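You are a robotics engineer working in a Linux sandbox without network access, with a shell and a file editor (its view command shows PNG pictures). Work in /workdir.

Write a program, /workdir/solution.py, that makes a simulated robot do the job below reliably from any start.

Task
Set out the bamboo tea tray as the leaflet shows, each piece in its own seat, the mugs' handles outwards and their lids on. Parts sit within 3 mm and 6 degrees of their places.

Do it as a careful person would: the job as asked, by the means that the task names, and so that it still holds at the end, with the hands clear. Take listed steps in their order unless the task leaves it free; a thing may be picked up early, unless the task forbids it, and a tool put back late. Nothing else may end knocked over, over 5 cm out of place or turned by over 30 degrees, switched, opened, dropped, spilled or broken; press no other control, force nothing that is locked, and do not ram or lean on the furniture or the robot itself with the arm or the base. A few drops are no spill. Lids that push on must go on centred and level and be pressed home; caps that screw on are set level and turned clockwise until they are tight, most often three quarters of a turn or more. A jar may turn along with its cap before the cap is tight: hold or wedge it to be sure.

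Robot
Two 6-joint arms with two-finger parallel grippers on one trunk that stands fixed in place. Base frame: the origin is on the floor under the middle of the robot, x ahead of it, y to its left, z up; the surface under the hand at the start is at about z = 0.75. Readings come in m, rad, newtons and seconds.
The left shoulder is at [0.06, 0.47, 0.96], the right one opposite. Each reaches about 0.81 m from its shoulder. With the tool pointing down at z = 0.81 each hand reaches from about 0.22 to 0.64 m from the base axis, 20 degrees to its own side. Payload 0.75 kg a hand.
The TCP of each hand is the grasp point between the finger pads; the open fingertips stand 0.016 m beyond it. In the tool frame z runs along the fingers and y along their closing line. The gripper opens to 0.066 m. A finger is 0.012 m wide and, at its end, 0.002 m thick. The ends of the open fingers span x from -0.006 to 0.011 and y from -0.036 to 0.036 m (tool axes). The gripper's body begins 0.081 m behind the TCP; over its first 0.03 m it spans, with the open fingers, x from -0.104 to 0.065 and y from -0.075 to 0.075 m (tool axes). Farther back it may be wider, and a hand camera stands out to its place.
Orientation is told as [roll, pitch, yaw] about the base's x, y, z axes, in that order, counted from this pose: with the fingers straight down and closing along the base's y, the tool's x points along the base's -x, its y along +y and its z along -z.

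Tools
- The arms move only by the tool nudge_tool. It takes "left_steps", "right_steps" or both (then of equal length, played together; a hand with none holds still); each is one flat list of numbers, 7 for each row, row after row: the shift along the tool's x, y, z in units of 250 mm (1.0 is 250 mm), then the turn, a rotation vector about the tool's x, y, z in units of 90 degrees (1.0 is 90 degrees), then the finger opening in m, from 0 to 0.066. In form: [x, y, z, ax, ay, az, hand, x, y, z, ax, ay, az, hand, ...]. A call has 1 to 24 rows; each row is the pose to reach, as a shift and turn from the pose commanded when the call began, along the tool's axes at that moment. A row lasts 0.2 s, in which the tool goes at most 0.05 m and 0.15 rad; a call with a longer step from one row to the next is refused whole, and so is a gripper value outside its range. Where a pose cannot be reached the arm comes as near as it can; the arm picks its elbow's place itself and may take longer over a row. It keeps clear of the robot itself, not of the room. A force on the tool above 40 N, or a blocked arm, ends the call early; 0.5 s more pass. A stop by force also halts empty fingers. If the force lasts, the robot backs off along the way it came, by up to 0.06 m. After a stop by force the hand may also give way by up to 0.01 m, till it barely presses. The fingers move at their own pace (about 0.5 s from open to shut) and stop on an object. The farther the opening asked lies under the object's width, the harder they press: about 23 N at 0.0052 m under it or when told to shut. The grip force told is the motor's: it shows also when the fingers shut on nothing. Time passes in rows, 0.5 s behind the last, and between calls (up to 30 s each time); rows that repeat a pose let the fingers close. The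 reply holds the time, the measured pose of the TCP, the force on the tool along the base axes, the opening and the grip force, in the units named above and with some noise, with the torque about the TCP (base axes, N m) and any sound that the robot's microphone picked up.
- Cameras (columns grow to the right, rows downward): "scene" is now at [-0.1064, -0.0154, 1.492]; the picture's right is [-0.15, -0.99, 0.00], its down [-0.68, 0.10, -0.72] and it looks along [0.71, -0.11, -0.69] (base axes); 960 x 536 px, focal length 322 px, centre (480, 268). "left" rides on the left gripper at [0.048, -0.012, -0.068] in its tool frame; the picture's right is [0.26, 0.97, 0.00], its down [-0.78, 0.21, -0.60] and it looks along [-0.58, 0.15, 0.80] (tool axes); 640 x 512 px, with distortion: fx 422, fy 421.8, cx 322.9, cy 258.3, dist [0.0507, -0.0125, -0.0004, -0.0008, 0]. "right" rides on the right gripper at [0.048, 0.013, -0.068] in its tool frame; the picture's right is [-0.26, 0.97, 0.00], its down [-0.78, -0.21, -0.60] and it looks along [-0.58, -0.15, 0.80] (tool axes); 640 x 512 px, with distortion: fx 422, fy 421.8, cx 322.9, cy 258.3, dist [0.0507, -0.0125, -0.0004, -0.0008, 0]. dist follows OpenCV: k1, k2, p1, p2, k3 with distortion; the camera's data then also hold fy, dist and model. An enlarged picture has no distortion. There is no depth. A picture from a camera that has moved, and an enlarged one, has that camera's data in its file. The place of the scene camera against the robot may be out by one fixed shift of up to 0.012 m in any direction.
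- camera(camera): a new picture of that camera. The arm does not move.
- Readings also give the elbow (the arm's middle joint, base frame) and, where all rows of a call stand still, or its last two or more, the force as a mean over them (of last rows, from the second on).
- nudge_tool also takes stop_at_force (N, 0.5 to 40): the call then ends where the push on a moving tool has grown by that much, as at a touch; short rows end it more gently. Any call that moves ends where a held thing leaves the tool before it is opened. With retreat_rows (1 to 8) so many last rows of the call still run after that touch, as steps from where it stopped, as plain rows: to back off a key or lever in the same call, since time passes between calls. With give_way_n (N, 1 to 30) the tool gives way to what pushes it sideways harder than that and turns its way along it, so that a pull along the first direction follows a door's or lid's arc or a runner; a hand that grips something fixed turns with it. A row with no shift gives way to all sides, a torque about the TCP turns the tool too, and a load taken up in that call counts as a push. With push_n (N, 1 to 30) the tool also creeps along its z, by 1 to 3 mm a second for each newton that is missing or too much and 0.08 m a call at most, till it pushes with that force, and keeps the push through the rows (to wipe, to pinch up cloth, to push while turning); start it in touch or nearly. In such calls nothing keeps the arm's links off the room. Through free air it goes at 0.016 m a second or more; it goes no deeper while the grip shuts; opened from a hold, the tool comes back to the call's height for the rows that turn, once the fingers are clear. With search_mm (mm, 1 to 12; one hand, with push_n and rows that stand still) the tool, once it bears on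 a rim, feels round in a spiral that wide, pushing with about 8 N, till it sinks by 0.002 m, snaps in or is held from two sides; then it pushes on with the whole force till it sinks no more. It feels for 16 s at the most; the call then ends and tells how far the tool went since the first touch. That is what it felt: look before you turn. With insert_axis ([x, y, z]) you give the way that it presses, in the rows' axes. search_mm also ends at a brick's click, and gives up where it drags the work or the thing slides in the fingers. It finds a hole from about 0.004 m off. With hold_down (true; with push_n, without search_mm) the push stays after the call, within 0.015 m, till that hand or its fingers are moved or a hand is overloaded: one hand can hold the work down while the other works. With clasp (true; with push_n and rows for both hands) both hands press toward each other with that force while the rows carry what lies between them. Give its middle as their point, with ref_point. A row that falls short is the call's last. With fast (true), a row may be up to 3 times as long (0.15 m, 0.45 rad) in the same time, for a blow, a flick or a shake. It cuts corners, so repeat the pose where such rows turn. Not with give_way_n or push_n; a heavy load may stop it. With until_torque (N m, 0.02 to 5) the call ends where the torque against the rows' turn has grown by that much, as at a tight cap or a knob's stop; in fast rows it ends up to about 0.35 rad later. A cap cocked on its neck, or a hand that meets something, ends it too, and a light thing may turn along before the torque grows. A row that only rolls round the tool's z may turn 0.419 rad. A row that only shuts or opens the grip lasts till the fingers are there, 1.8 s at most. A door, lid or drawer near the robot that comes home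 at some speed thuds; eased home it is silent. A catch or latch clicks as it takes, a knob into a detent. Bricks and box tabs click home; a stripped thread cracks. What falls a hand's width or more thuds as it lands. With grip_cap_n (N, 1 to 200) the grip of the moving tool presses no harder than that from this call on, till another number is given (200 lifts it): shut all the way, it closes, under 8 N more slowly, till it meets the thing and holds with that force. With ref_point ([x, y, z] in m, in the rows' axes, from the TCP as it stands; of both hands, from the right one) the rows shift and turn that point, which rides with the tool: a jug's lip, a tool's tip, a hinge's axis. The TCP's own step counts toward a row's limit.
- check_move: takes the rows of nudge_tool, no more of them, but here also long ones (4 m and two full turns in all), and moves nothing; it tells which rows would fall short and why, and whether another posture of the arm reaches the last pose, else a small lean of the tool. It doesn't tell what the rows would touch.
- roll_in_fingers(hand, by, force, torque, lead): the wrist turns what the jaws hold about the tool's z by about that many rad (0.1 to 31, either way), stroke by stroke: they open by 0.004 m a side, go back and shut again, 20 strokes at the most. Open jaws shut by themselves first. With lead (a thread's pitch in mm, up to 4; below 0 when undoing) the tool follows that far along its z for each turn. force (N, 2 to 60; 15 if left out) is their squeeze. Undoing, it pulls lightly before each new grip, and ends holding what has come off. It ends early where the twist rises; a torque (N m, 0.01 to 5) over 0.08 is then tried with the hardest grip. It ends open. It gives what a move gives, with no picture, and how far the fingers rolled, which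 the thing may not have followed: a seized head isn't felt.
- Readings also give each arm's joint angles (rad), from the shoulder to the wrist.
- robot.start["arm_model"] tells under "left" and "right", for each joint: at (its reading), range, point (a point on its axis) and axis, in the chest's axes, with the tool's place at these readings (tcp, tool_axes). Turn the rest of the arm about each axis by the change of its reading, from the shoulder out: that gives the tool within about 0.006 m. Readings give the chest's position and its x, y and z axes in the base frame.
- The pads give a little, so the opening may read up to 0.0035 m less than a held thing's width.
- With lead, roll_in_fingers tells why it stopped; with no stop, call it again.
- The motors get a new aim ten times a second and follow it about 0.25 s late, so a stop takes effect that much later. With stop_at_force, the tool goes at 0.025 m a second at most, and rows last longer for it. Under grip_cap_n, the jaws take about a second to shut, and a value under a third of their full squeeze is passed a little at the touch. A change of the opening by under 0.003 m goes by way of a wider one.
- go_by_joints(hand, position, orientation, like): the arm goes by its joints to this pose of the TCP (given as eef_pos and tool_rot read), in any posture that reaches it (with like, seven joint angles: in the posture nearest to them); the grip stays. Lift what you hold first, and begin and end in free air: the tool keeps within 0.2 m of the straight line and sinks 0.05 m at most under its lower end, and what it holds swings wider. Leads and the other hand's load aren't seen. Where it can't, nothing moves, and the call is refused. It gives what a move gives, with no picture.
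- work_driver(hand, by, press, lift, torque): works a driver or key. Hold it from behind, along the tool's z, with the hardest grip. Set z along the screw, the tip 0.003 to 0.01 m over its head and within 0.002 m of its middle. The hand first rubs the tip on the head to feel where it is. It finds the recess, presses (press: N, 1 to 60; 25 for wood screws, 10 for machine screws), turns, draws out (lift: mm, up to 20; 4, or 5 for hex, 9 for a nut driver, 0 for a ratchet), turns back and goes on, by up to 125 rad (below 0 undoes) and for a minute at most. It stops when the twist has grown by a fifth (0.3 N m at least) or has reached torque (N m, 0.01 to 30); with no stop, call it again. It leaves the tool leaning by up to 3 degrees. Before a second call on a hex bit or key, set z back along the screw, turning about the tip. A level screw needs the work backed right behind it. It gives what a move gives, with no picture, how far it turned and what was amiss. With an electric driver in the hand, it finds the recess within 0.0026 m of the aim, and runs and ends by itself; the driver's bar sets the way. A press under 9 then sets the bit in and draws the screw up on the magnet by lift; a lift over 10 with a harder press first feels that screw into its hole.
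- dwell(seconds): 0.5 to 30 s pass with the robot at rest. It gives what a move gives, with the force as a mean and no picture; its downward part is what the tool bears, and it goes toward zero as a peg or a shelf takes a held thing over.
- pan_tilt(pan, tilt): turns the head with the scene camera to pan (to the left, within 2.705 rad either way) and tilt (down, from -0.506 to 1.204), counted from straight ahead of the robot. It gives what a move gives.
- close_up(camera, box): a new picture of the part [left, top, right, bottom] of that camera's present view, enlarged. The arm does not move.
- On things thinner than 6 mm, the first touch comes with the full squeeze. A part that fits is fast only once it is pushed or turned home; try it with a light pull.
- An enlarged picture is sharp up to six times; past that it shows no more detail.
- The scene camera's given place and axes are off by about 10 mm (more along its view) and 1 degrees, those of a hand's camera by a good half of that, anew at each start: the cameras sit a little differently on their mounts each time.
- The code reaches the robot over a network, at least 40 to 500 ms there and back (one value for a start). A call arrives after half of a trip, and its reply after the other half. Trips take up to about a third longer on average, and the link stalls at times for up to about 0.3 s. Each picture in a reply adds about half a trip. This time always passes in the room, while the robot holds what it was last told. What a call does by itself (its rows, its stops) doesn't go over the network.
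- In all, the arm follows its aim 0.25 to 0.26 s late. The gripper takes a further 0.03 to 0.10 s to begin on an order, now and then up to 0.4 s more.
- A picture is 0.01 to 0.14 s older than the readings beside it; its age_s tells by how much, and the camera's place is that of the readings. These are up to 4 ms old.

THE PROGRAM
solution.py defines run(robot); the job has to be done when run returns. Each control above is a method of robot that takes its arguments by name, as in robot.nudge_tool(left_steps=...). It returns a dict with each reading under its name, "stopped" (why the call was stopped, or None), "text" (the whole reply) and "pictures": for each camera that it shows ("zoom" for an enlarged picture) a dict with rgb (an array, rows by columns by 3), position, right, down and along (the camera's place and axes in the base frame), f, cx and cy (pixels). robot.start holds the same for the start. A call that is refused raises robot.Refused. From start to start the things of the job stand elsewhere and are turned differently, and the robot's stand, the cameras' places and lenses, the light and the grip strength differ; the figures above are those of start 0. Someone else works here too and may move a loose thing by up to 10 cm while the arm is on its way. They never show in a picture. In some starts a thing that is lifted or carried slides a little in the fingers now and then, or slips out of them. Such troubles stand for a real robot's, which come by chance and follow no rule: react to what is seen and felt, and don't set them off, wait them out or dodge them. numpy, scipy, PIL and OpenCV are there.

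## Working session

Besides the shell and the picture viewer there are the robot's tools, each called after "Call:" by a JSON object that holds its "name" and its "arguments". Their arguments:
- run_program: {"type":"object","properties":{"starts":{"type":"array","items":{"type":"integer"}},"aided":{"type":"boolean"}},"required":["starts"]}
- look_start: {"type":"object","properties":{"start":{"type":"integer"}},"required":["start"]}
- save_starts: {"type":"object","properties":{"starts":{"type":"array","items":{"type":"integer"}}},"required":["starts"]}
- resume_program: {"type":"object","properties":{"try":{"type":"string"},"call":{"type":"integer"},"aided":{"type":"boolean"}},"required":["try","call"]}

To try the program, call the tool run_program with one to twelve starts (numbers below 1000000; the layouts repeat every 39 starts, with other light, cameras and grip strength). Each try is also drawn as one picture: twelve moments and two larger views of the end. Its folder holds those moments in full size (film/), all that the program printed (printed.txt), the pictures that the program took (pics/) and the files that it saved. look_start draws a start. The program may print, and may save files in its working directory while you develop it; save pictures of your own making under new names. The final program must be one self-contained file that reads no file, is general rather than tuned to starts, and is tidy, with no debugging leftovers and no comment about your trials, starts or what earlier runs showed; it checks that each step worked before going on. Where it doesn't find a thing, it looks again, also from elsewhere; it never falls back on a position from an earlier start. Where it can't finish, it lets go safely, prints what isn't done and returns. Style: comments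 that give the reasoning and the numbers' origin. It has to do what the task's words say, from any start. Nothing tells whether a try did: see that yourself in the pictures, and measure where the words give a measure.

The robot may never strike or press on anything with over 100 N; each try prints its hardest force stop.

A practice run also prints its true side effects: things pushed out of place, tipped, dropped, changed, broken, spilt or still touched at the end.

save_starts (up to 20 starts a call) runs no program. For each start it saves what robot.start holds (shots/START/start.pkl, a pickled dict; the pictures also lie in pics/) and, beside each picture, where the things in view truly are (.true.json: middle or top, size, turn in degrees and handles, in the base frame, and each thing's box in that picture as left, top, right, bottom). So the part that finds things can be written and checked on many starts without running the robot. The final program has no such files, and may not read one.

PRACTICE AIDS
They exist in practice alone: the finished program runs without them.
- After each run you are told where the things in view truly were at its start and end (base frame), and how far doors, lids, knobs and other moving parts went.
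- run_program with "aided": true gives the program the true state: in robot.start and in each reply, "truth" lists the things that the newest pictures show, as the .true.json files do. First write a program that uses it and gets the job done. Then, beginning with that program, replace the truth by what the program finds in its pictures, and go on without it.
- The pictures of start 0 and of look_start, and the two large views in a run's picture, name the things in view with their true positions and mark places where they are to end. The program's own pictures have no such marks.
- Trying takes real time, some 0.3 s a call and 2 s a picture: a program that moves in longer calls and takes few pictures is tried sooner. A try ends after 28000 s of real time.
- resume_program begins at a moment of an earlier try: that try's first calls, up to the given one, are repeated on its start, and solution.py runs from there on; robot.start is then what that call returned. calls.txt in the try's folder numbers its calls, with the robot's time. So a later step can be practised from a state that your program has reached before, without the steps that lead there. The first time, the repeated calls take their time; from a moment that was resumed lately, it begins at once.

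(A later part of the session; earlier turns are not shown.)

```bash
cd /workdir && cat src/d_view.py
```

```text
# --------------------------------------------------------------------------
# Pictures: what the models should look like, and where their edges really are.
# --------------------------------------------------------------------------

def told_pose(picture):
    """A camera's pose as told; the columns are the picture's right, down and along."""
    axes = np.column_stack([picture["right"], picture["down"], picture["along"]])
    return pose_of(Rotation.from_matrix(axes).as_matrix(), picture["position"])


class View:
    """An undistorted picture, and the camera whose estimated pose goes with it."""

    def __init__(self, picture, camera):
        self.camera = camera
        self.focal = float(picture["f"])
        self.centre = np.array([picture["cx"], picture["cy"]], float)
        rgb = np.ascontiguousarray(picture["rgb"])
        self.size = np.array(rgb.shape[1::-1])
        if picture.get("dist") is not None:
            lens = np.array([[self.focal, 0, self.centre[0]],
                             [0, picture.get("fy", self.focal), self.centre[1]], [0, 0, 1]])
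            ideal = lens.copy()
            ideal[1, 1] = self.focal
            maps = cv2.initUndistortRectifyMap(lens, np.array(picture["dist"], float), None, ideal,
                                               rgb.shape[1::-1], cv2.CV_32FC2)
            rgb = cv2.remap(rgb, *maps, cv2.INTER_LINEAR, borderMode=cv2.BORDER_REPLICATE)
        else:
            self.centre -= 0.5  # told from the picture's corner; used from the first pixel's middle
        self.rgb = rgb
        self.soft = cv2.GaussianBlur(rgb.astype(np.float32), (0, 0), 0.7)

    @property
    def pose(self):
        return self.camera.pose

    def local(self, points):
        pose = self.pose
        return (points - pose[:3, 3]) @ pose[:3, :3]

    def pixels(self, points):
        local = self.local(points)
        return self.centre + self.focal * local[..., :2] / np.maximum(local[..., 2:], 1e-4)

    def rays(self, pixels):
        """The directions through pixels in the camera's axes, of depth one."""
        flat = (pixels - self.centre) / self.focal
        return np.concatenate([flat, np.ones(flat.shape[:-1] + (1,))], axis=-1)

    def on_level(self, pixels, z):
        rays = self.rays(np.asarray(pixels, float)) @ self.pose[:3, :3].T
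        return self.pose[:3, 3] + rays * (z - self.pose[2, 3]) / rays[..., 2:]

    def inside(self, pixels, border=0.0):
        return np.all((pixels >= border) & (pixels <= self.size - 1 - border), axis=-1)

    def sample(self, pixels, image=None):
        """Colours at an (n, m, 2) array of places."""
        return cv2.remap(self.soft if image is None else image, pixels.astype(np.float32), None,
                         cv2.INTER_LINEAR, borderMode=cv2.BORDER_REPLICATE)


class Sight:
    """The faces that a view has in front of it around some pixels, ready for casting rays."""

    def __init__(self, view, bodies, pixels):
        self.view = view
        low, high = pixels.min(axis=0, initial=1e9) - 2, pixels.max(axis=0, initial=-1e9) + 2
        corners, owners, colours = [np.zeros((0, 3, 3))], [np.zeros(0, int)], [np.zeros((0, 3))]
        back = inv(view.pose)
        for index, body in enumerate(bodies):
            mesh, relative = body.mesh, back @ body.pose
            bounds = apply(relative, mesh.bounds)
            if bounds[:, 2].max() < 0:
                continue
            if bounds[:, 2].min() > 0.002:
                flat = view.centre + view.focal * bounds[:, :2] / bounds[:, 2:]
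                if np.any(flat.min(axis=0) > high) or np.any(flat.max(axis=0) < low):
                    continue
            local = apply(relative, mesh.points)[mesh.triangles]
            facing = np.sum(mesh.normals @ relative[:3, :3].T * local[:, 0], axis=1) < 0
            facing &= local[:, :, 2].max(axis=1) > 0.004
            corners.append(local[facing])
            owners.append(np.full(facing.sum(), index))
            # The light comes from above: upright faces show about 0.6 of a level one.
            lit = 0.6 + 0.4 * np.maximum(mesh.normals[facing] @ body.pose[2, :3], -0.3)
            colours.append(mesh.colours[facing] * lit[:, None])
        self.corners, self.owners = np.vstack(corners), np.concatenate(owners)
        self.colours = np.vstack(colours)
        depth = self.corners[:, :, 2:]
        flat = view.centre + view.focal * self.corners[:, :, :2] / np.maximum(depth, 1e-4)
        near = depth.min(axis=1) < 0.002
        self.low = np.where(near, -1e9, flat.min(axis=1)).astype(np.float32)
        self.high = np.where(near, 1e9, flat.max(axis=1)).astype(np.float32)

    def cast(self, pixels):
        """Depth, owner (-1 for none) and expected colour of what each pixel shows."""
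        depth = np.full(len(pixels), np.inf)
        owner = np.full(len(pixels), -1)
        colour = np.tile(np.array(COUNTER, float), (len(pixels), 1))
        flat = pixels.astype(np.float32)
        pairs = [np.zeros((2, 0), int)]
        for part in np.array_split(np.argsort(flat[:, 0]), len(flat) // 150 + 1):
            if not len(part):
                continue
            faces = np.flatnonzero(np.all((self.low <= flat[part].max(axis=0))
                                          & (self.high >= flat[part].min(axis=0)), axis=1))
            u, v = flat[part, :1], flat[part, 1:]
            low, high = self.low[faces], self.high[faces]
            i, j = np.nonzero((u >= low[:, 0]) & (u <= high[:, 0])
                              & (v >= low[:, 1]) & (v <= high[:, 1]))
            pairs.append(np.array([part[i], faces[j]]))
        ray, face = np.hstack(pairs)
        way = self.view.rays(pixels)[ray]
        a, b, c = np.moveaxis(self.corners[face], 1, 0)
        bc = np.cross(b, c)
        parts = [np.einsum("ij,ij->i", way, side) for side in (bc, np.cross(c, a), np.cross(a, b))]
        hit = (parts[0] <= 0) & (parts[1] <= 0) & (parts[2] <= 0) & (sum(parts) < 0)
        far = np.einsum("ij,ij->i", a, bc)[hit] / sum(parts)[hit]
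        order = np.argsort(-far)
        order = order[far[order] > 0.004]
        ray, face = ray[hit][order], face[hit][order]
        depth[ray], owner[ray], colour[ray] = far[order], self.owners[face], self.colours[face]
        return depth, owner, colour


def outline_points(view, body, spacing, most):
    """Points along a body's creases and outlines, with their normals in the picture."""
    mesh = body.mesh
    eye = apply(inv(body.pose), view.pose[:3, 3])
    facing = np.sum(mesh.normals * (eye - mesh.points[mesh.triangles[:, 0]]), axis=1) > 0
    first, second = facing[mesh.edge_faces].T
    ends = apply(body.pose, mesh.points[mesh.edges[(first != second) | (mesh.creased & first)]])
    ends = ends[view.local(ends)[:, :, 2].min(axis=1) > 0.012]
    flat = view.pixels(ends)
    near = np.all((flat.max(axis=1) > -150) & (flat.min(axis=1) < view.size + 150), axis=1)
    ends, flat = ends[near], flat[near]
    way = flat[:, 1] - flat[:, 0]
    length = np.minimum(np.linalg.norm(way, axis=1), view.size[0])
    total = np.cumsum(length)
    if not len(total):
        return np.zeros((0, 3)), np.zeros((0, 2))
    step = max(spacing, total[-1] / most)
    marks = np.arange(step / 2, total[-1], step)
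    edge = np.searchsorted(total, marks)
    part = 1 - (total[edge] - marks) / length[edge]
    points = ends[edge, 0] + part[:, None] * (ends[edge, 1] - ends[edge, 0])
    return points, unit(way[edge][:, ::-1] * [1, -1])


def brightness_and_hue(logs):
    """Splits log colours into brightness and two numbers that shade leaves alone."""
    return logs.mean(axis=-1), np.stack([(logs[..., 0] - logs[..., 2]) / 2 ** 0.5,
                                         (2 * logs[..., 1] - logs[..., 0] - logs[..., 2]) / 6 ** 0.5],
                                        axis=-1)


def log_colour(rgb):
    return np.log(np.maximum(rgb, 0) + 8.0)  # the offset calms the grain in dark places


class Edges:
    """The edge points of a body that a view should show, with the step in colour at each."""

    def __init__(self, view, body, others, spacing=4.0, most=500):
        self.view = view
        points, normals = outline_points(view, body, spacing, most)
        pixels = view.pixels(points)
        self.total = len(points)
        keep = np.flatnonzero(view.inside(pixels, 6))
        bodies = [body] + others
        sight = Sight(view, bodies, pixels[keep])
        depth = view.local(points[keep])[:, 2]
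        keep = keep[sight.cast(pixels[keep])[0] > depth - 0.7 * MM]
        offsets = 1.3 * normals[keep]
        depth, owner, colour = sight.cast(np.vstack([pixels[keep] - offsets, pixels[keep] + offsets]))
        veiled = np.array([each.veil for each in bodies] + [False])[owner].reshape(2, -1).any(axis=0)
        before, after = log_colour(colour).reshape(2, -1, 3)
        shown = ~veiled & (np.abs(after - before).max(axis=1) > 0.02)
        # Two like faces, one behind the other, still part at an outline.
        shown |= ~veiled & (np.ptp(np.minimum(depth, 9).reshape(2, -1), axis=0) > 5 * MM)
        keep = keep[shown]
        self.points, self.normals, self.pixels = points[keep], normals[keep], pixels[keep]
        self.step_light = (after - before)[shown].mean(axis=1)
        # In pixels: the blur, or from close by the models' error of about 0.3 mm.
        self.tolerance = np.maximum(0.3 * MM * view.focal / view.local(self.points)[:, 2], 1.0)
        paints = colour.reshape(2, -1, 3)[:, shown]
        hued = (paints.max(axis=2) > BLACK[0] + 0.1).all(axis=0)  # black takes on any hue around it
        self.step_hue = 0.8 * brightness_and_hue(np.log(paints[1] / paints[0]))[1] * hued[:, None]

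    def __len__(self):
        return len(self.points)

    def likeness(self, before, after, rows=slice(None)):
        """How well the step between two colours suits each edge's expected one (0 to 1)."""
        light, hue = brightness_and_hue(log_colour(after) - log_colour(before))
        want_light, want_hue = self.step_light[rows, None], self.step_hue[rows, None]
        wanted = np.linalg.norm(want_hue, axis=-1)
        strength = np.sqrt(light ** 2 + 2.5 * np.sum(hue ** 2, axis=-1))
        # Blur and colour cast scale a change of hue, so its direction counts, not its size.
        along = np.sum(hue * unit(want_hue), axis=-1)
        stray = np.linalg.norm(hue - np.clip(along, 0.25 * wanted, 1.3 * wanted)[..., None]
                               * unit(want_hue), axis=-1)
        # A sheen pales the brighter face, so a foreseen step in brightness excuses some hue.
        foreseen = np.sqrt(np.maximum(light * want_light, 0))
        fit = 1 / (1 + (stray / (0.05 + 0.1 * wanted + 0.1 * np.abs(light) + 0.2 * foreseen)) ** 2)
        # Where the hue must change, that tells an edge from a shadow's.  Elsewhere the
        # brightness has to do: shade can reverse its step, but seldom a large one.
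        by_hue = np.clip(wanted / 0.1 - 0.8, 0, 1)
        sign = np.where(light * want_light < 0, 0.15 + 0.7 * np.exp(-np.abs(want_light) / 0.2), 1.0)
        fit *= (by_hue * np.clip(along / (0.3 * wanted + 1e-6), 0.1, 1) * (0.7 + 0.3 * sign)
                + (1 - by_hue) * sign)
        return fit * strength ** 2 / (strength ** 2 + 0.07 ** 2)

    def best_shift(self, covariance):
        """The shift of all points in the picture that suits it best, and the search's pitch."""
        rows = np.linspace(0, len(self) - 1, min(len(self), 110)).astype(int)
        spread = np.sqrt(np.diag(covariance))
        reach = np.minimum(3 * spread + 2, 90)
        pitch = max(1.5, np.sqrt(reach.prod()) / 13)
        image = cv2.GaussianBlur(self.view.soft, (0, 0), 0.45 * pitch)
        axes = [np.arange(-(r // pitch), r // pitch + 1) * pitch for r in reach]
        shifts = np.stack(np.meshgrid(*axes), axis=-1).reshape(-1, 2)
        places = self.pixels[rows, None] + shifts
        across = (0.8 + 0.7 * pitch) * self.normals[rows, None]
        score = self.likeness(self.view.sample(places - across, image),
                              self.view.sample(places + across, image), rows)
        score = np.where(self.view.inside(places), score, score.mean()).mean(axis=0)
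        unlikely = np.sum(shifts @ np.linalg.inv(covariance + np.eye(2)) * shifts, axis=1)
        return shifts[np.argmax(score - 0.004 * unlikely)], pitch

    def search(self, shifts, reach):
        """Steps in colour along each normal: their offsets and their likeness, best first."""
        marks = np.arange(-reach - 3, reach + 3.1, 0.5)
        middle = self.pixels + shifts
        tangents = self.normals[:, ::-1] * [1, -1]
        line = middle[:, None] + marks[None, :, None] * self.normals[:, None]
        profile = sum(self.view.sample(line + k * tangents[:, None]) for k in (-1.5, 0, 1.5)) / 3
        slope = np.linalg.norm(profile[:, 2:] - profile[:, :-2], axis=-1)[:, 3:-3]
        like = self.likeness(profile[:, :-8], profile[:, 8:])[:, 1:-1]
        left, mid, right = slope[:, :-2], slope[:, 1:-1], slope[:, 2:]
        like *= (mid > left) & (mid >= right) & self.view.inside(line[:, 5:-5], 2)
        # Sharpening draws a faint false step on both sides of each strong one.
        like *= np.minimum(1.6 * mid / (cv2.dilate(mid, np.ones((1, 15))) + 1e-6), 1) ** 3
        offsets = marks[5:-5] + 0.25 * (left - right) / np.minimum(left - 2 * mid + right, -1e-6)
        offsets += np.sum(shifts * self.normals, axis=1)[:, None]
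        best = np.argsort(-like, axis=1)[:, :5]
        self.offsets = np.take_along_axis(offsets, best, axis=1)
        self.likes = np.take_along_axis(like, best, axis=1)

    def gradients(self, directions):
        """How far each point moves along a direction of the picture, per twist of its body."""
        local = self.view.local(self.points)
        flat = local[:, :2] / local[:, 2:]
        way = np.column_stack([directions, -np.sum(directions * flat, axis=1)])
        way = (way * self.view.focal / local[:, 2:]) @ self.view.pose[:3, :3].T
        return np.hstack([np.cross(self.points, way), way])

    def matches(self, expected, spread):
        """Each point's offset to its likeliest step, and the trust in it (0 to 1)."""
        weights = self.likes * np.exp(-0.5 * ((self.offsets - expected[:, None])
                                              / np.reshape(spread, (-1, 1))) ** 2)
        best = np.argmax(weights, axis=1)
        rows = np.arange(len(best))
        top = weights[rows, best]
        return self.offsets[rows, best], top / (weights.sum(axis=1) + 0.25)

    def confirmed(self, expected):
        """How well each point has a step at the expected offset that runs along its edge."""
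        likes = self.likes * np.exp(-0.5 * ((self.offsets - expected[:, None])
                                            / self.tolerance[:, None]) ** 2)
        middle = self.pixels + expected[:, None] * self.normals
        ways = np.stack([self.normals, self.normals[:, ::-1] * [1, -1]], axis=1)
        across, along = np.sum((self.view.sample(middle[:, None] + 1.2 * ways)
                                - self.view.sample(middle[:, None] - 1.2 * ways)) ** 2, axis=-1).T
        straight = np.clip((across / (across + along + 1e-6) - 0.55) / 0.3, 0, 1)
        return np.minimum(likes.max(axis=1) / 0.45, 1) * straight


class Fit:
    """A body's pose fitted to one view, starting from a guess with a covariance in its own axes.

    support: the share of its visible edges that the picture confirms.
    info, pull: curvature and slope of the picture's likelihood at the fitted pose.
    """

    FEWEST = 14  # edge points; fewer say nothing about a body

    def __init__(self, view, mesh, pose, prior, others):
        self.pose, self.support = pose, 0.0
        self.offset, self.info = np.zeros(6), np.zeros((6, 6))
        stiffness = np.linalg.inv(prior)
        doubt = prior
        for attempt in range(5):
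            edges = Edges(view, Body(mesh, self.pose), others)
            self.count, self.total = len(edges), edges.total
            if self.count < self.FEWEST:
                self.support = 0.0
                return
            own = twist_map(self.pose)
            slopes = edges.gradients(edges.normals) @ own
            step = np.zeros(6)
            if attempt == 0:
                step, doubt = self.slide(edges, own, prior)
            step = self.settle(edges, slopes, step, doubt, stiffness)
            self.offset += step
            self.pose = self.pose @ small_pose(step)
            moved = np.abs(slopes @ step).max()
            if moved < 1.5:
                break
            doubt = prior * min(1.0, (0.3 * moved) ** 2 / np.sum(slopes @ prior * slopes, axis=1).mean())
        self.pull = stiffness @ self.offset

    def score(self):
        """Confirmed edge points less a charge for all, so that hiding some gains nothing."""
        return (self.support - 0.3) * self.count / max(self.total, 1)

    def evidence(self):
        """How much of the picture a found thing explains; most things stand upright."""
        return (self.merit - 0.35) * self.count * (1.3 if self.pose[2, 2] > 0.85 else 1.0)

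    @staticmethod
    def slide(edges, own, prior):
        """Where the guess is vague, first finds the shift of the whole outline."""
        across = np.array([edges.gradients(np.tile(way, (len(edges), 1))).mean(axis=0)
                           for way in np.eye(2)]) @ own
        spread = across @ prior @ across.T
        if np.diag(spread).max() < 2.5 ** 2:
            return np.zeros(6), prior
        shift, pitch = edges.best_shift(spread)
        gain = prior @ across.T @ np.linalg.inv(spread + pitch ** 2 * np.eye(2))
        return gain @ shift, prior - gain @ across @ prior

    def settle(self, edges, slopes, step, doubt, stiffness):
        """Pairs points with steps in colour, ever more narrowly, and solves for the pose."""
        own = twist_map(self.pose)
        shifts = np.column_stack([edges.gradients(np.tile(way, (len(edges), 1))) @ own @ step
                                  for way in np.eye(2)])
        spread = np.sqrt(np.sum(slopes @ doubt * slopes, axis=1))
        edges.search(shifts, int(min(2.5 * np.percentile(spread + 0.8 * edges.tolerance, 85), 24)))
        # Errors of model and blur run alike along an edge: some 60 points count, to half a pixel.
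        worth = min(1.0, 60 / len(edges)) / (0.5 * edges.tolerance) ** 2
        for narrowing in 0.65 ** np.arange(8):
            width = np.hypot(narrowing * spread, 0.7 * edges.tolerance)
            offsets, trust = edges.matches(slopes @ step, width)
            weighted = slopes.T * trust * worth * (0.7 * edges.tolerance / width)
            self.info = weighted @ slopes
            step = np.linalg.solve(self.info + stiffness, weighted @ offsets - stiffness @ self.offset)
        self.confirmed, self.pixels = edges.confirmed(slopes @ step), edges.pixels + shifts
        self.support = self.confirmed.mean()
        return step
```

```bash
cd /workdir && cat src/g_search.py exp/t_plan.py exp/ov.py exp/lg.sh; ls runs
```

```text
# --------------------------------------------------------------------------
# Finding things whose place is not known.  Colour tells where to try, outlines
# of the ways a thing can lie are slid over these spots, and the best are fitted.
# --------------------------------------------------------------------------

# Each paint's two hue numbers and their scatter, measured inside fitted outlines.
# The first three are the backdrop, by which a camera's colour cast is judged.
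HUES = {COUNTER: (0.26, 0.06, 0.06, 0.025), BAMBOO: (0.49, 0.11, 0.08, 0.03),
        FELT: (-0.28, 0.06, 0.05, 0.025), WOOD: (0.60, -0.035, 0.2, 0.04),
        CHINA: (0.02, 0.03, 0.10, 0.025), FOIL: (-0.66, 0.03, 0.12, 0.04),
        RED: (0.74, -0.32, 0.18, 0.08), YELLOW: (0.92, 0.35, 0.15, 0.07),
        GREEN: (-0.05, 0.46, 0.12, 0.10)}
# Leans in degrees, each with the number of directions to try it in: upright,
# then lying or propped on a mat's edge, then propped on anything.
LEANS = ([(0, 1)], [(0, 1), (16, 6)], [(32, 9), (50, 12)])


@functools.cache
def stances(kind, stage):
    """The orientations to try for a thing at a stage of the search."""
    if kind.is_board:
        return [turn(a * Z) for a in np.arange(-30, 31, 3) * DEG]
    step = min(13 * MM / kind.mesh.radius, 20 * DEG) * (1.5 if stage == 2 else 1.0)
    yaws = np.linspace(0, 2 * np.pi, 2 * round(np.pi / step), endpoint=False)
    found = {}
    for rest, (lean, count) in itertools.product(kind.rests[:1 if stage == 0 else 9], LEANS[stage]):
        for way, yaw in itertools.product(np.arange(count) * 2 * np.pi / count, yaws):
            rot = turn(lean * DEG * (turn(way * Z) @ X)) @ turn(yaw * Z) @ upright_turn(rest)
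            if kind.spins == 0 or kind.twins:
                key = 4 * rot[:, 2]
            elif kind.name in ("spoon", "organiser"):  # a long thing's roll hardly shows
                key = np.concatenate([rest, 7 * rot[:, kind.spins - 1]])
            else:
                key = 4 * np.concatenate([np.outer(axis, axis).ravel() for axis in rot.T])
            found.setdefault(tuple(np.round(key, 0) + 0.0), rot)
    return list(found.values())


def silhouette(view, bodies):
    """The pixels that some bodies cover."""
    mask = np.zeros(view.size[::-1], np.uint8)
    for body in bodies:
        points, triangles = apply(body.pose, body.mesh.points), body.mesh.triangles
        corners = np.round(view.pixels(points).clip(-9e3, 9e3)).astype(np.int32)[triangles]
        shown = (view.local(points)[triangles, 2].min(axis=1) > 0.003) & np.all(
            (corners.max(axis=1) >= 0) & (corners.min(axis=1) < view.size), axis=1)
        for triangle in corners[shown]:
            cv2.fillConvexPoly(mask, triangle, 1)
    return mask


def widened(mask, pixels):
    return cv2.dilate(mask, np.ones((2 * pixels + 1,) * 2, np.uint8))


class Search:
    """One picture, made ready for looking for things in it."""

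    WAYS = 8  # directions of edges

    def __init__(self, view, scene):
        self.view, self.scene = view, scene
        light, hue = brightness_and_hue(log_colour(cv2.GaussianBlur(view.soft, (0, 0), 0.5)))
        grid = np.moveaxis(np.indices(view.size // 4), 0, -1).swapaxes(0, 1) * 4 + 1.5
        foot, top = (view.on_level(grid, TABLE_Z + z) for z in (0, 70 * MM))
        area = scene.on_counter(foot) | scene.on_counter(top) & (foot[..., 0] > top[..., 0] - 0.1)
        area &= view.rays(grid) @ view.pose[2, :3] < 0
        self.free = cv2.resize(area.astype(np.uint8), view.size, interpolation=cv2.INTER_NEAREST) > 0
        self.cover([body for body in scene.bodies() if body not in scene.boards])
        self.explained = np.zeros(self.free.shape, np.uint8)
        for board in scene.boards:
            if board.known:
                u, v = np.round(Edges(view, board, [], 2.0, 3000).pixels).astype(int).T
                self.explained[v, u] = 1
        self.explained = widened(self.explained, 2)
        hue = (hue - self.colour_cast(hue[self.free][::7])).astype(np.float32)
        near = np.array([1 / (1 + ((hue[..., 0] - a) / wide) ** 2 / 3
                              + ((hue[..., 1] - b) / narrow) ** 2 / 3) ** 4
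                         for a, b, wide, narrow in HUES.values()])
        self.paints = dict(zip(HUES, (near / (near.sum(axis=0) + 0.005)).astype(np.float16)))
        layers = np.dstack([light, 1.6 * hue]).astype(np.float32)
        dx, dy = (cv2.Sobel(layers, cv2.CV_32F, k, 1 - k) / 4 for k in (1, 0))
        steps = np.array([np.sum((float(np.cos(a)) * dx + float(np.sin(a)) * dy) ** 2, axis=-1)
                          for a in np.arange(self.WAYS) * np.pi / self.WAYS])
        strongest = steps.max(axis=0) + 1e-9
        self.steps = (255 * (steps / strongest) ** 4 * strongest / (strongest + 0.07 ** 2)).astype(np.uint8)

    @staticmethod
    def colour_cast(hues):
        """The least shift that brings the most pixels onto the backdrop's hues."""
        counts = np.histogram2d(*hues.T, bins=(200, 100), range=((-1, 1), (-0.5, 0.5)))[0]
        counts = np.sqrt(cv2.GaussianBlur(counts, (0, 0), 1.5, sigmaY=3) / max(len(hues), 1))
        i, j = np.mgrid[-22:23, -12:13]
        score = sum(counts[i + round(100 * a) + 100, j + round(100 * b) + 50]
                    for a, b, _, _ in list(HUES.values())[:3]) * np.exp(-(i ** 2 + j ** 2) / 900)
        return (np.array([i.flat[score.argmax()], j.flat[score.argmax()]]) + 0.5) / 100

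    def cover(self, bodies):
        self.free &= widened(silhouette(self.view, bodies), 1) == 0

    def paint_of(self, colours):
        return sum(self.paints[colour].astype(np.float32) for colour in colours) * self.free

    def painted(self, kind, pose):
        """How much more of a thing's colour there is inside its outline than just outside."""
        inside = silhouette(self.view, [Body(kind.mesh, pose)])
        around = (widened(inside, 5) > widened(inside, 2)) & self.free
        paint, shown = self.paint_of(kind.colours), (inside > 0) & self.free
        return (paint[shown].sum() / max(shown.sum(), 0.3 * inside.sum(), 1)
                - paint[around].sum() / max(around.sum(), 1))

    def spots(self, kind, most):
        """Pixels about which there is much of a thing's colour, each with its promise."""
        view = self.view
        scale = view.focal / np.linalg.norm(view.on_level(view.centre, TABLE_Z + kind.mesh.middle[2])
                                            - view.pose[:3, 3])
        shrink = max(1.0, scale * kind.girth / 6)
        reach = scale * kind.mesh.radius / shrink
        for colour in kind.colours:
            paint = cv2.resize(self.paint_of([colour]), None, fx=1 / shrink, fy=1 / shrink,
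                               interpolation=cv2.INTER_AREA)
            # Colour that goes on far beyond the thing's size belongs to something larger.
            paint = (cv2.GaussianBlur(paint, (0, 0), 0.25 * scale * kind.girth / shrink)
                     - (not kind.is_board) * cv2.GaussianBlur(paint, (0, 0), reach))
            for _ in range(most):
                _, top, _, at = cv2.minMaxLoc(paint)
                if top < 0.13:
                    break
                cv2.circle(paint, at, round(reach), 0, -1)
                pixel = np.minimum((np.array(at) + 0.5) * shrink, view.size - 1)
                whole = view.inside(pixel, 0.7 * reach * shrink)
                yield top * (1.0 if whole else 0.5) * (1.0 if colour == kind.colours[0] else 0.6), pixel

    def resting(self, kind, rot, pixel):
        """The pose in which a thing lies on what is under it, with its middle at a pixel."""
        middle = rot @ kind.mesh.middle
        height = TABLE_Z + middle[2] - (kind.skin @ rot[2]).min()
        height -= self.scene.gap(kind, pose_of(rot, self.view.on_level(pixel, height) - middle))
        return pose_of(rot, self.view.on_level(pixel, height) - middle)

    def guesses(self, kind, spot, stage):
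        """The best few poses about a spot, by how their outlines and colour suit the picture."""
        view = self.view
        level = self.resting(kind, np.eye(3), spot)
        radius = view.focal * kind.mesh.radius / view.local(apply(level, kind.mesh.middle))[2]
        pitch, half = max(radius / 22, 1.0), 56  # a window about the spot, one cell per pitch
        width = 2 * half + 1
        warp = np.column_stack([pitch * np.eye(2), spot - half * pitch])

        def window(image):
            cut = cv2.warpAffine(image, warp, (width, width),
                                 flags=cv2.INTER_NEAREST | cv2.WARP_INVERSE_MAP)
            return cv2.GaussianBlur(cut.astype(np.float32), (0, 0), 0.8)

        def cells(points):
            return (np.round((view.pixels(points) - spot) / pitch).clip(-35, 35).astype(int)
                    + half) @ [1, width]

        steps = np.ravel([window(widened(step, round(pitch / 2))) for step in self.steps]) / 255
        paint = window(self.paint_of(kind.colours)).ravel()
        shifts = np.array([(u, v) for u in range(-20, 21) for v in range(-20, 21)
                           if u * u + v * v < 400 and (u + v) % 2 == 0])
        moves, inner, scored = shifts @ [1, width], kind.skin[::len(kind.skin) // 30], []
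        for rot in stances(kind, stage):
            middle = rot @ kind.mesh.middle
            height = level[2, 3] + middle[2] - (kind.skin @ rot[2]).min()
            pose = pose_of(rot, view.on_level(spot, height) - middle)
            points, normals = outline_points(view, Body(kind.mesh, pose), 2.0, 70)
            if len(points) > 10:
                ways = np.round(np.arctan2(normals[:, 1], normals[:, 0]) * self.WAYS / np.pi)
                edge = cells(points) + ways.astype(int) % self.WAYS * width ** 2
                score = (steps[edge[:, None] + moves].mean(axis=0)
                         + 0.5 * paint[cells(apply(pose, inner))[:, None] + moves].mean(axis=0))
                scored.append((score.max(), rot, spot + pitch * shifts[score.argmax()]))
        scored.sort(key=lambda entry: -entry[0])
        chosen = [(rot, pixel) for _, rot, pixel in scored if rot[2, 2] > 0.9][:1]
        for _, rot, pixel in scored:
            if len(chosen) < 2 + 2 * stage and all(kind.apart(rot, r) > 25 * DEG for r, _ in chosen):
                chosen.append((rot, pixel))
        return [self.resting(kind, rot, pixel) for rot, pixel in chosen]

    def tried(self, kind, pose, prior):
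        """A fit, with a merit that also asks for the right colour and for room to lie there."""
        link = np.linalg.solve(twist_map(pose), self.view.camera.sway())
        if not self.scene.tray.known:  # till then the camera's own place is in doubt too
            prior = prior + link @ self.scene.belief.cov @ link.T
        fit = Fit(self.view, kind.mesh, pose, prior, self.scene.bodies())
        fit.view, fit.merit = self.view, 0.0
        if fit.support > 0.3 and self.scene.has_room(kind, fit.pose):
            u, v = np.round(fit.pixels).clip(0, self.view.size - 1).astype(int).T
            fresh = 1 - np.average(self.explained[v, u], weights=fit.confirmed)
            whole = self.view.inside(self.view.pixels(apply(fit.pose, kind.skin))).mean()
            fit.parts = (fit.support, self.painted(kind, fit.pose), fit.count / fit.total, fresh, whole)
            fit.merit = fit.support * np.prod(np.clip(
                [self.painted(kind, fit.pose) / kind.plain, 0.55 + fit.count / fit.total,
                 1.4 * fresh, 0.1 + whole + 0.4 * kind.is_board], 0, 1))
        return fit

    def best(self, kind, spot, stage):
        """The fit about a spot that explains the most of the picture's edges."""
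        prior = spreads(7 * DEG, 3 * MM, kind.mesh.middle)
        if kind.is_board:
            prior = spreads([0.005, 0.005, 0.04], [8 * MM, 8 * MM, 2 * MM])
        elif stage == 0:
            prior = spreads(np.array([1.5, 1.5, 7]) * DEG, np.array([3, 3, 1.5]) * MM, kind.mesh.middle)
        fits = [self.tried(kind, pose, prior) for pose in self.guesses(kind, spot, stage)]
        best = max(fits, key=Fit.evidence, default=None)
        if best and best.merit > 0.45:
            fits += [self.tried(kind, best.pose @ twin, prior) for twin in kind.twins]
        return max(fits, key=Fit.evidence, default=None)
# t_plan.py run... : plays the whole job on the surveyed scene, by teleporting, and prints the routes
exec(open('/workdir/exp/dev.py').read(),globals()); src(*sorted(f[:-3] for f in os.listdir('/workdir/src') if f.endswith('.py')))
cv2.setNumThreads(1); np.set_printoptions(precision=0,suppress=True,linewidth=200)
def tilt(T): return np.degrees(np.arccos(np.clip(-T[2,2],-1,1)))
def legtext(l): return '%s%.1f w%.0f %.0f>%.0f%s'%(l.side[0].upper(),l.cost,l.width*1e3,tilt(l.gripped@l.grip),tilt(l.target@l.grip),(' H '+legtext(l.taker)) if l.taker else (' d%.0f'%(l.drop*1e3) if l.drop else '') if l.seated else ' relay')
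def scene_from(run):
    d=pickle.load(open('/workdir/runs/%s/survey.pkl'%run,'rb'))
    f='/workdir/runs/%s/calibrated.pkl'%run
    c=pickle.load(open(f,'rb')) if os.path.exists(f) else d
    sc=Scene(); sc.home=d['home']; sc.clutter,sc.open_ground=(np.kron(x,np.ones((3,3),x.dtype)) for x in (d['clutter'],d['ground']))
    for t,(n,k,p) in zip(sc.boards+sc.pieces,d['things']):
        if k: t.put(p,np.eye(6)*1e-8)
    return sc
def job_from(run):
    job=Job.__new__(Job); job.scene=sc=scene_from(run); job.steps=leaflet(sc.tray); job.seats=[s for st in job.steps for s in st]; job.rng=np.random.default_rng(0); return job
if __name__=='__main__':
  ims=[]
  for run in sys.argv[1:]:
    job=job_from(run); sc=job.scene; out=[]; t0=time.time(); dead=set(); print('==',run,sc.home[:2]*1e3)
    for k in range(60):
        job.review()
        seats=next(filter(None,[[s for s in st if not s.piece and s.carrier() and s not in dead] for st in job.steps]),None)
        if not seats: break
        f=job.next_route(seats)
        if not f:
            out.append('NONE '+str([s.kind.name for s in seats])); dead|=set(seats)
            for s in seats:
                for p in sc.pieces:
                    if p.kind is s.kind and p not in [x.piece for x in job.seats]:
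                        if not p.known: print('  unknown',p.name); continue
                        r=Route(sc,p,s,job.rng); g=r.grips; st=r.starts(1)[0]
                        print('  ',p.name,p.middle*1e3,'tilt %.0f'%np.degrees(np.arccos(p.pose[2,2])),'seat',s.pose()[:3,3]*1e3,*['%s pick %d/%d seat %d/%d'%(side[0],np.isfinite(r.rate(side,g,st,0.04)).sum(),np.isfinite(effort(side,st[:,None]@g.poses,0.04)).sum(),np.isfinite(r.to_seat(side,g)).sum(),np.isfinite(effort(side,r.goals[:,None]@g.poses,s.depth+0.015)).sum()) for side in SIDES])
            h=Terrain(sc).heights[125:475,100:800][::-1,::-1]; im=cv2.applyColorMap(np.uint8(np.clip((h-0.75)*1700,0,255)),cv2.COLORMAP_TURBO); cv2.putText(im,run,(3,14),0,0.5,(255,255,255))
            if len(dead)==len(seats): ims.append(im)
            continue
        r,l=f; out.append(r.piece.name[:3]+':'+legtext(l)); l=l.taker or l
        r.piece.put(l.target,np.eye(6)*1e-8,r.seat.carrier() if l.seated else None)
    if os.environ.get('V'): print(' | '.join(out),'%.0fs'%(time.time()-t0))
  if ims: sheet('/workdir/tmp/a.png',ims,1500)
# ov.py run k crop tag tag ... : overlays of the estimate on the program's pictures -> tmp/a.png   (tag = call number)
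exec(open('/workdir/exp/dev.py').read(),globals()); src('a_geom','c_mesh','c_things','d_view','e_kin','f_belief','g_search','h_scene','i_arm')
def looks(run):
    out={}
    with open('/workdir/runs/%s/looks.pkl'%run,'rb') as f:
        while True:
            try: d=pickle.load(f)
            except Exception: return out
            out[int(d['tag'].split('_')[0])]=d
def picfile(run,n):
    calls=[int(l.split()[0]) for l in open('/workdir/runs/%s/calls.txt'%run) if l.split()[-1] in ('camera','close_up')]
    g=sorted([f for f in glob.glob('/workdir/runs/%s/pics/*.png'%run) if '/000_' not in f],key=lambda f:int(os.path.basename(f).split('_')[0]))
    assert len(g)==len(calls),(len(g),len(calls)); return g[calls.index(n)]
class Cam:
    def __init__(s,p): s.pose=p
def scene_of(run,d):
    v=View(load(picfile(run,int(d['tag'].split('_')[0]))),Cam(d['cam']))
    B=[]
    for n,k,p in d['things']:
        if k: b=Body(KINDS[n].mesh,p); B.append((n,b))
    F=[Body(finger_mesh(round(max(w,0),4)),p) for s,p,w,pl in d['arms']]
    V=[Body(HANDS[s],p,True) for s,p,w,pl in d['arms']]+[Body(finger_root_mesh(round(w,3)),p,True) for s,p,w,pl in d['arms']]
    return v,B,F,V
if __name__=='__main__':
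    run,k,crop=sys.argv[1],float(sys.argv[2]),sys.argv[3]; L=looks(run); ims=[]
    for t in sys.argv[4:]:
        raw=t.endswith('r'); d=L[int(t.rstrip('r'))]; v,B,F,V=scene_of(run,d); bs=[b for n,b in B]
        im=draw(v,[] if raw else bs+F,bs+F+V,k,spacing=4)
        if crop!='0':
            w,h=map(int,crop.split('x')); c=v.size/2
            if 'zoom' not in d['tag']: c=v.pixels(apply([p for s,p,_,_ in d['arms'] if s in d['tag']][0],PAD))
            a=np.clip(c-[w/2,h/2],0,v.size-[w,h]); a=(a*k).astype(int); im=im[a[1]:a[1]+int(h*k),a[0]:a[0]+int(w*k)].copy()
        cv2.putText(im,d['tag'],(4,14),0,0.5,(0,255,255)); ims.append(im)
    sheet('/workdir/tmp/a.png',ims,1930)
#!/bin/sh
# lg.sh run [from to] : the short log
awk -v a=${2:-0} -v b=${3:-99999} '{n=substr($2,2)+0} n>=a&&n<=b' runs/$1/log.txt | grep -E "CARRY|check|TROUBLE|fingers [lr]|SURVEY|NO ROUTE|STOP|REFUS|TEXT|found|Error|NOTE" | sed -e 's/  */ /g' -e 's/\[ /[/g' -e 's/ \]/]/g' -e 's/ check / /' | cut -c1-170
002_start0
003_start2
004_start18
004_start2
004_start9
005_start15
005_start2
005_start3
006_start1
006_start2
006_start4
007_start0
007_start11
007_start14
007_start17
007_start18
007_start5
007_start9
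008_start0
008_start1
008_start2
008_start3
008_start4
008_start5
008_start6
008_start7
009_start1
009_start2
009_start3
009_start6
010_start0
010_start1
010_start2
010_start3
011_start0
011_start1
011_start2
011_start3
012_start0
012_start1
012_start2
```

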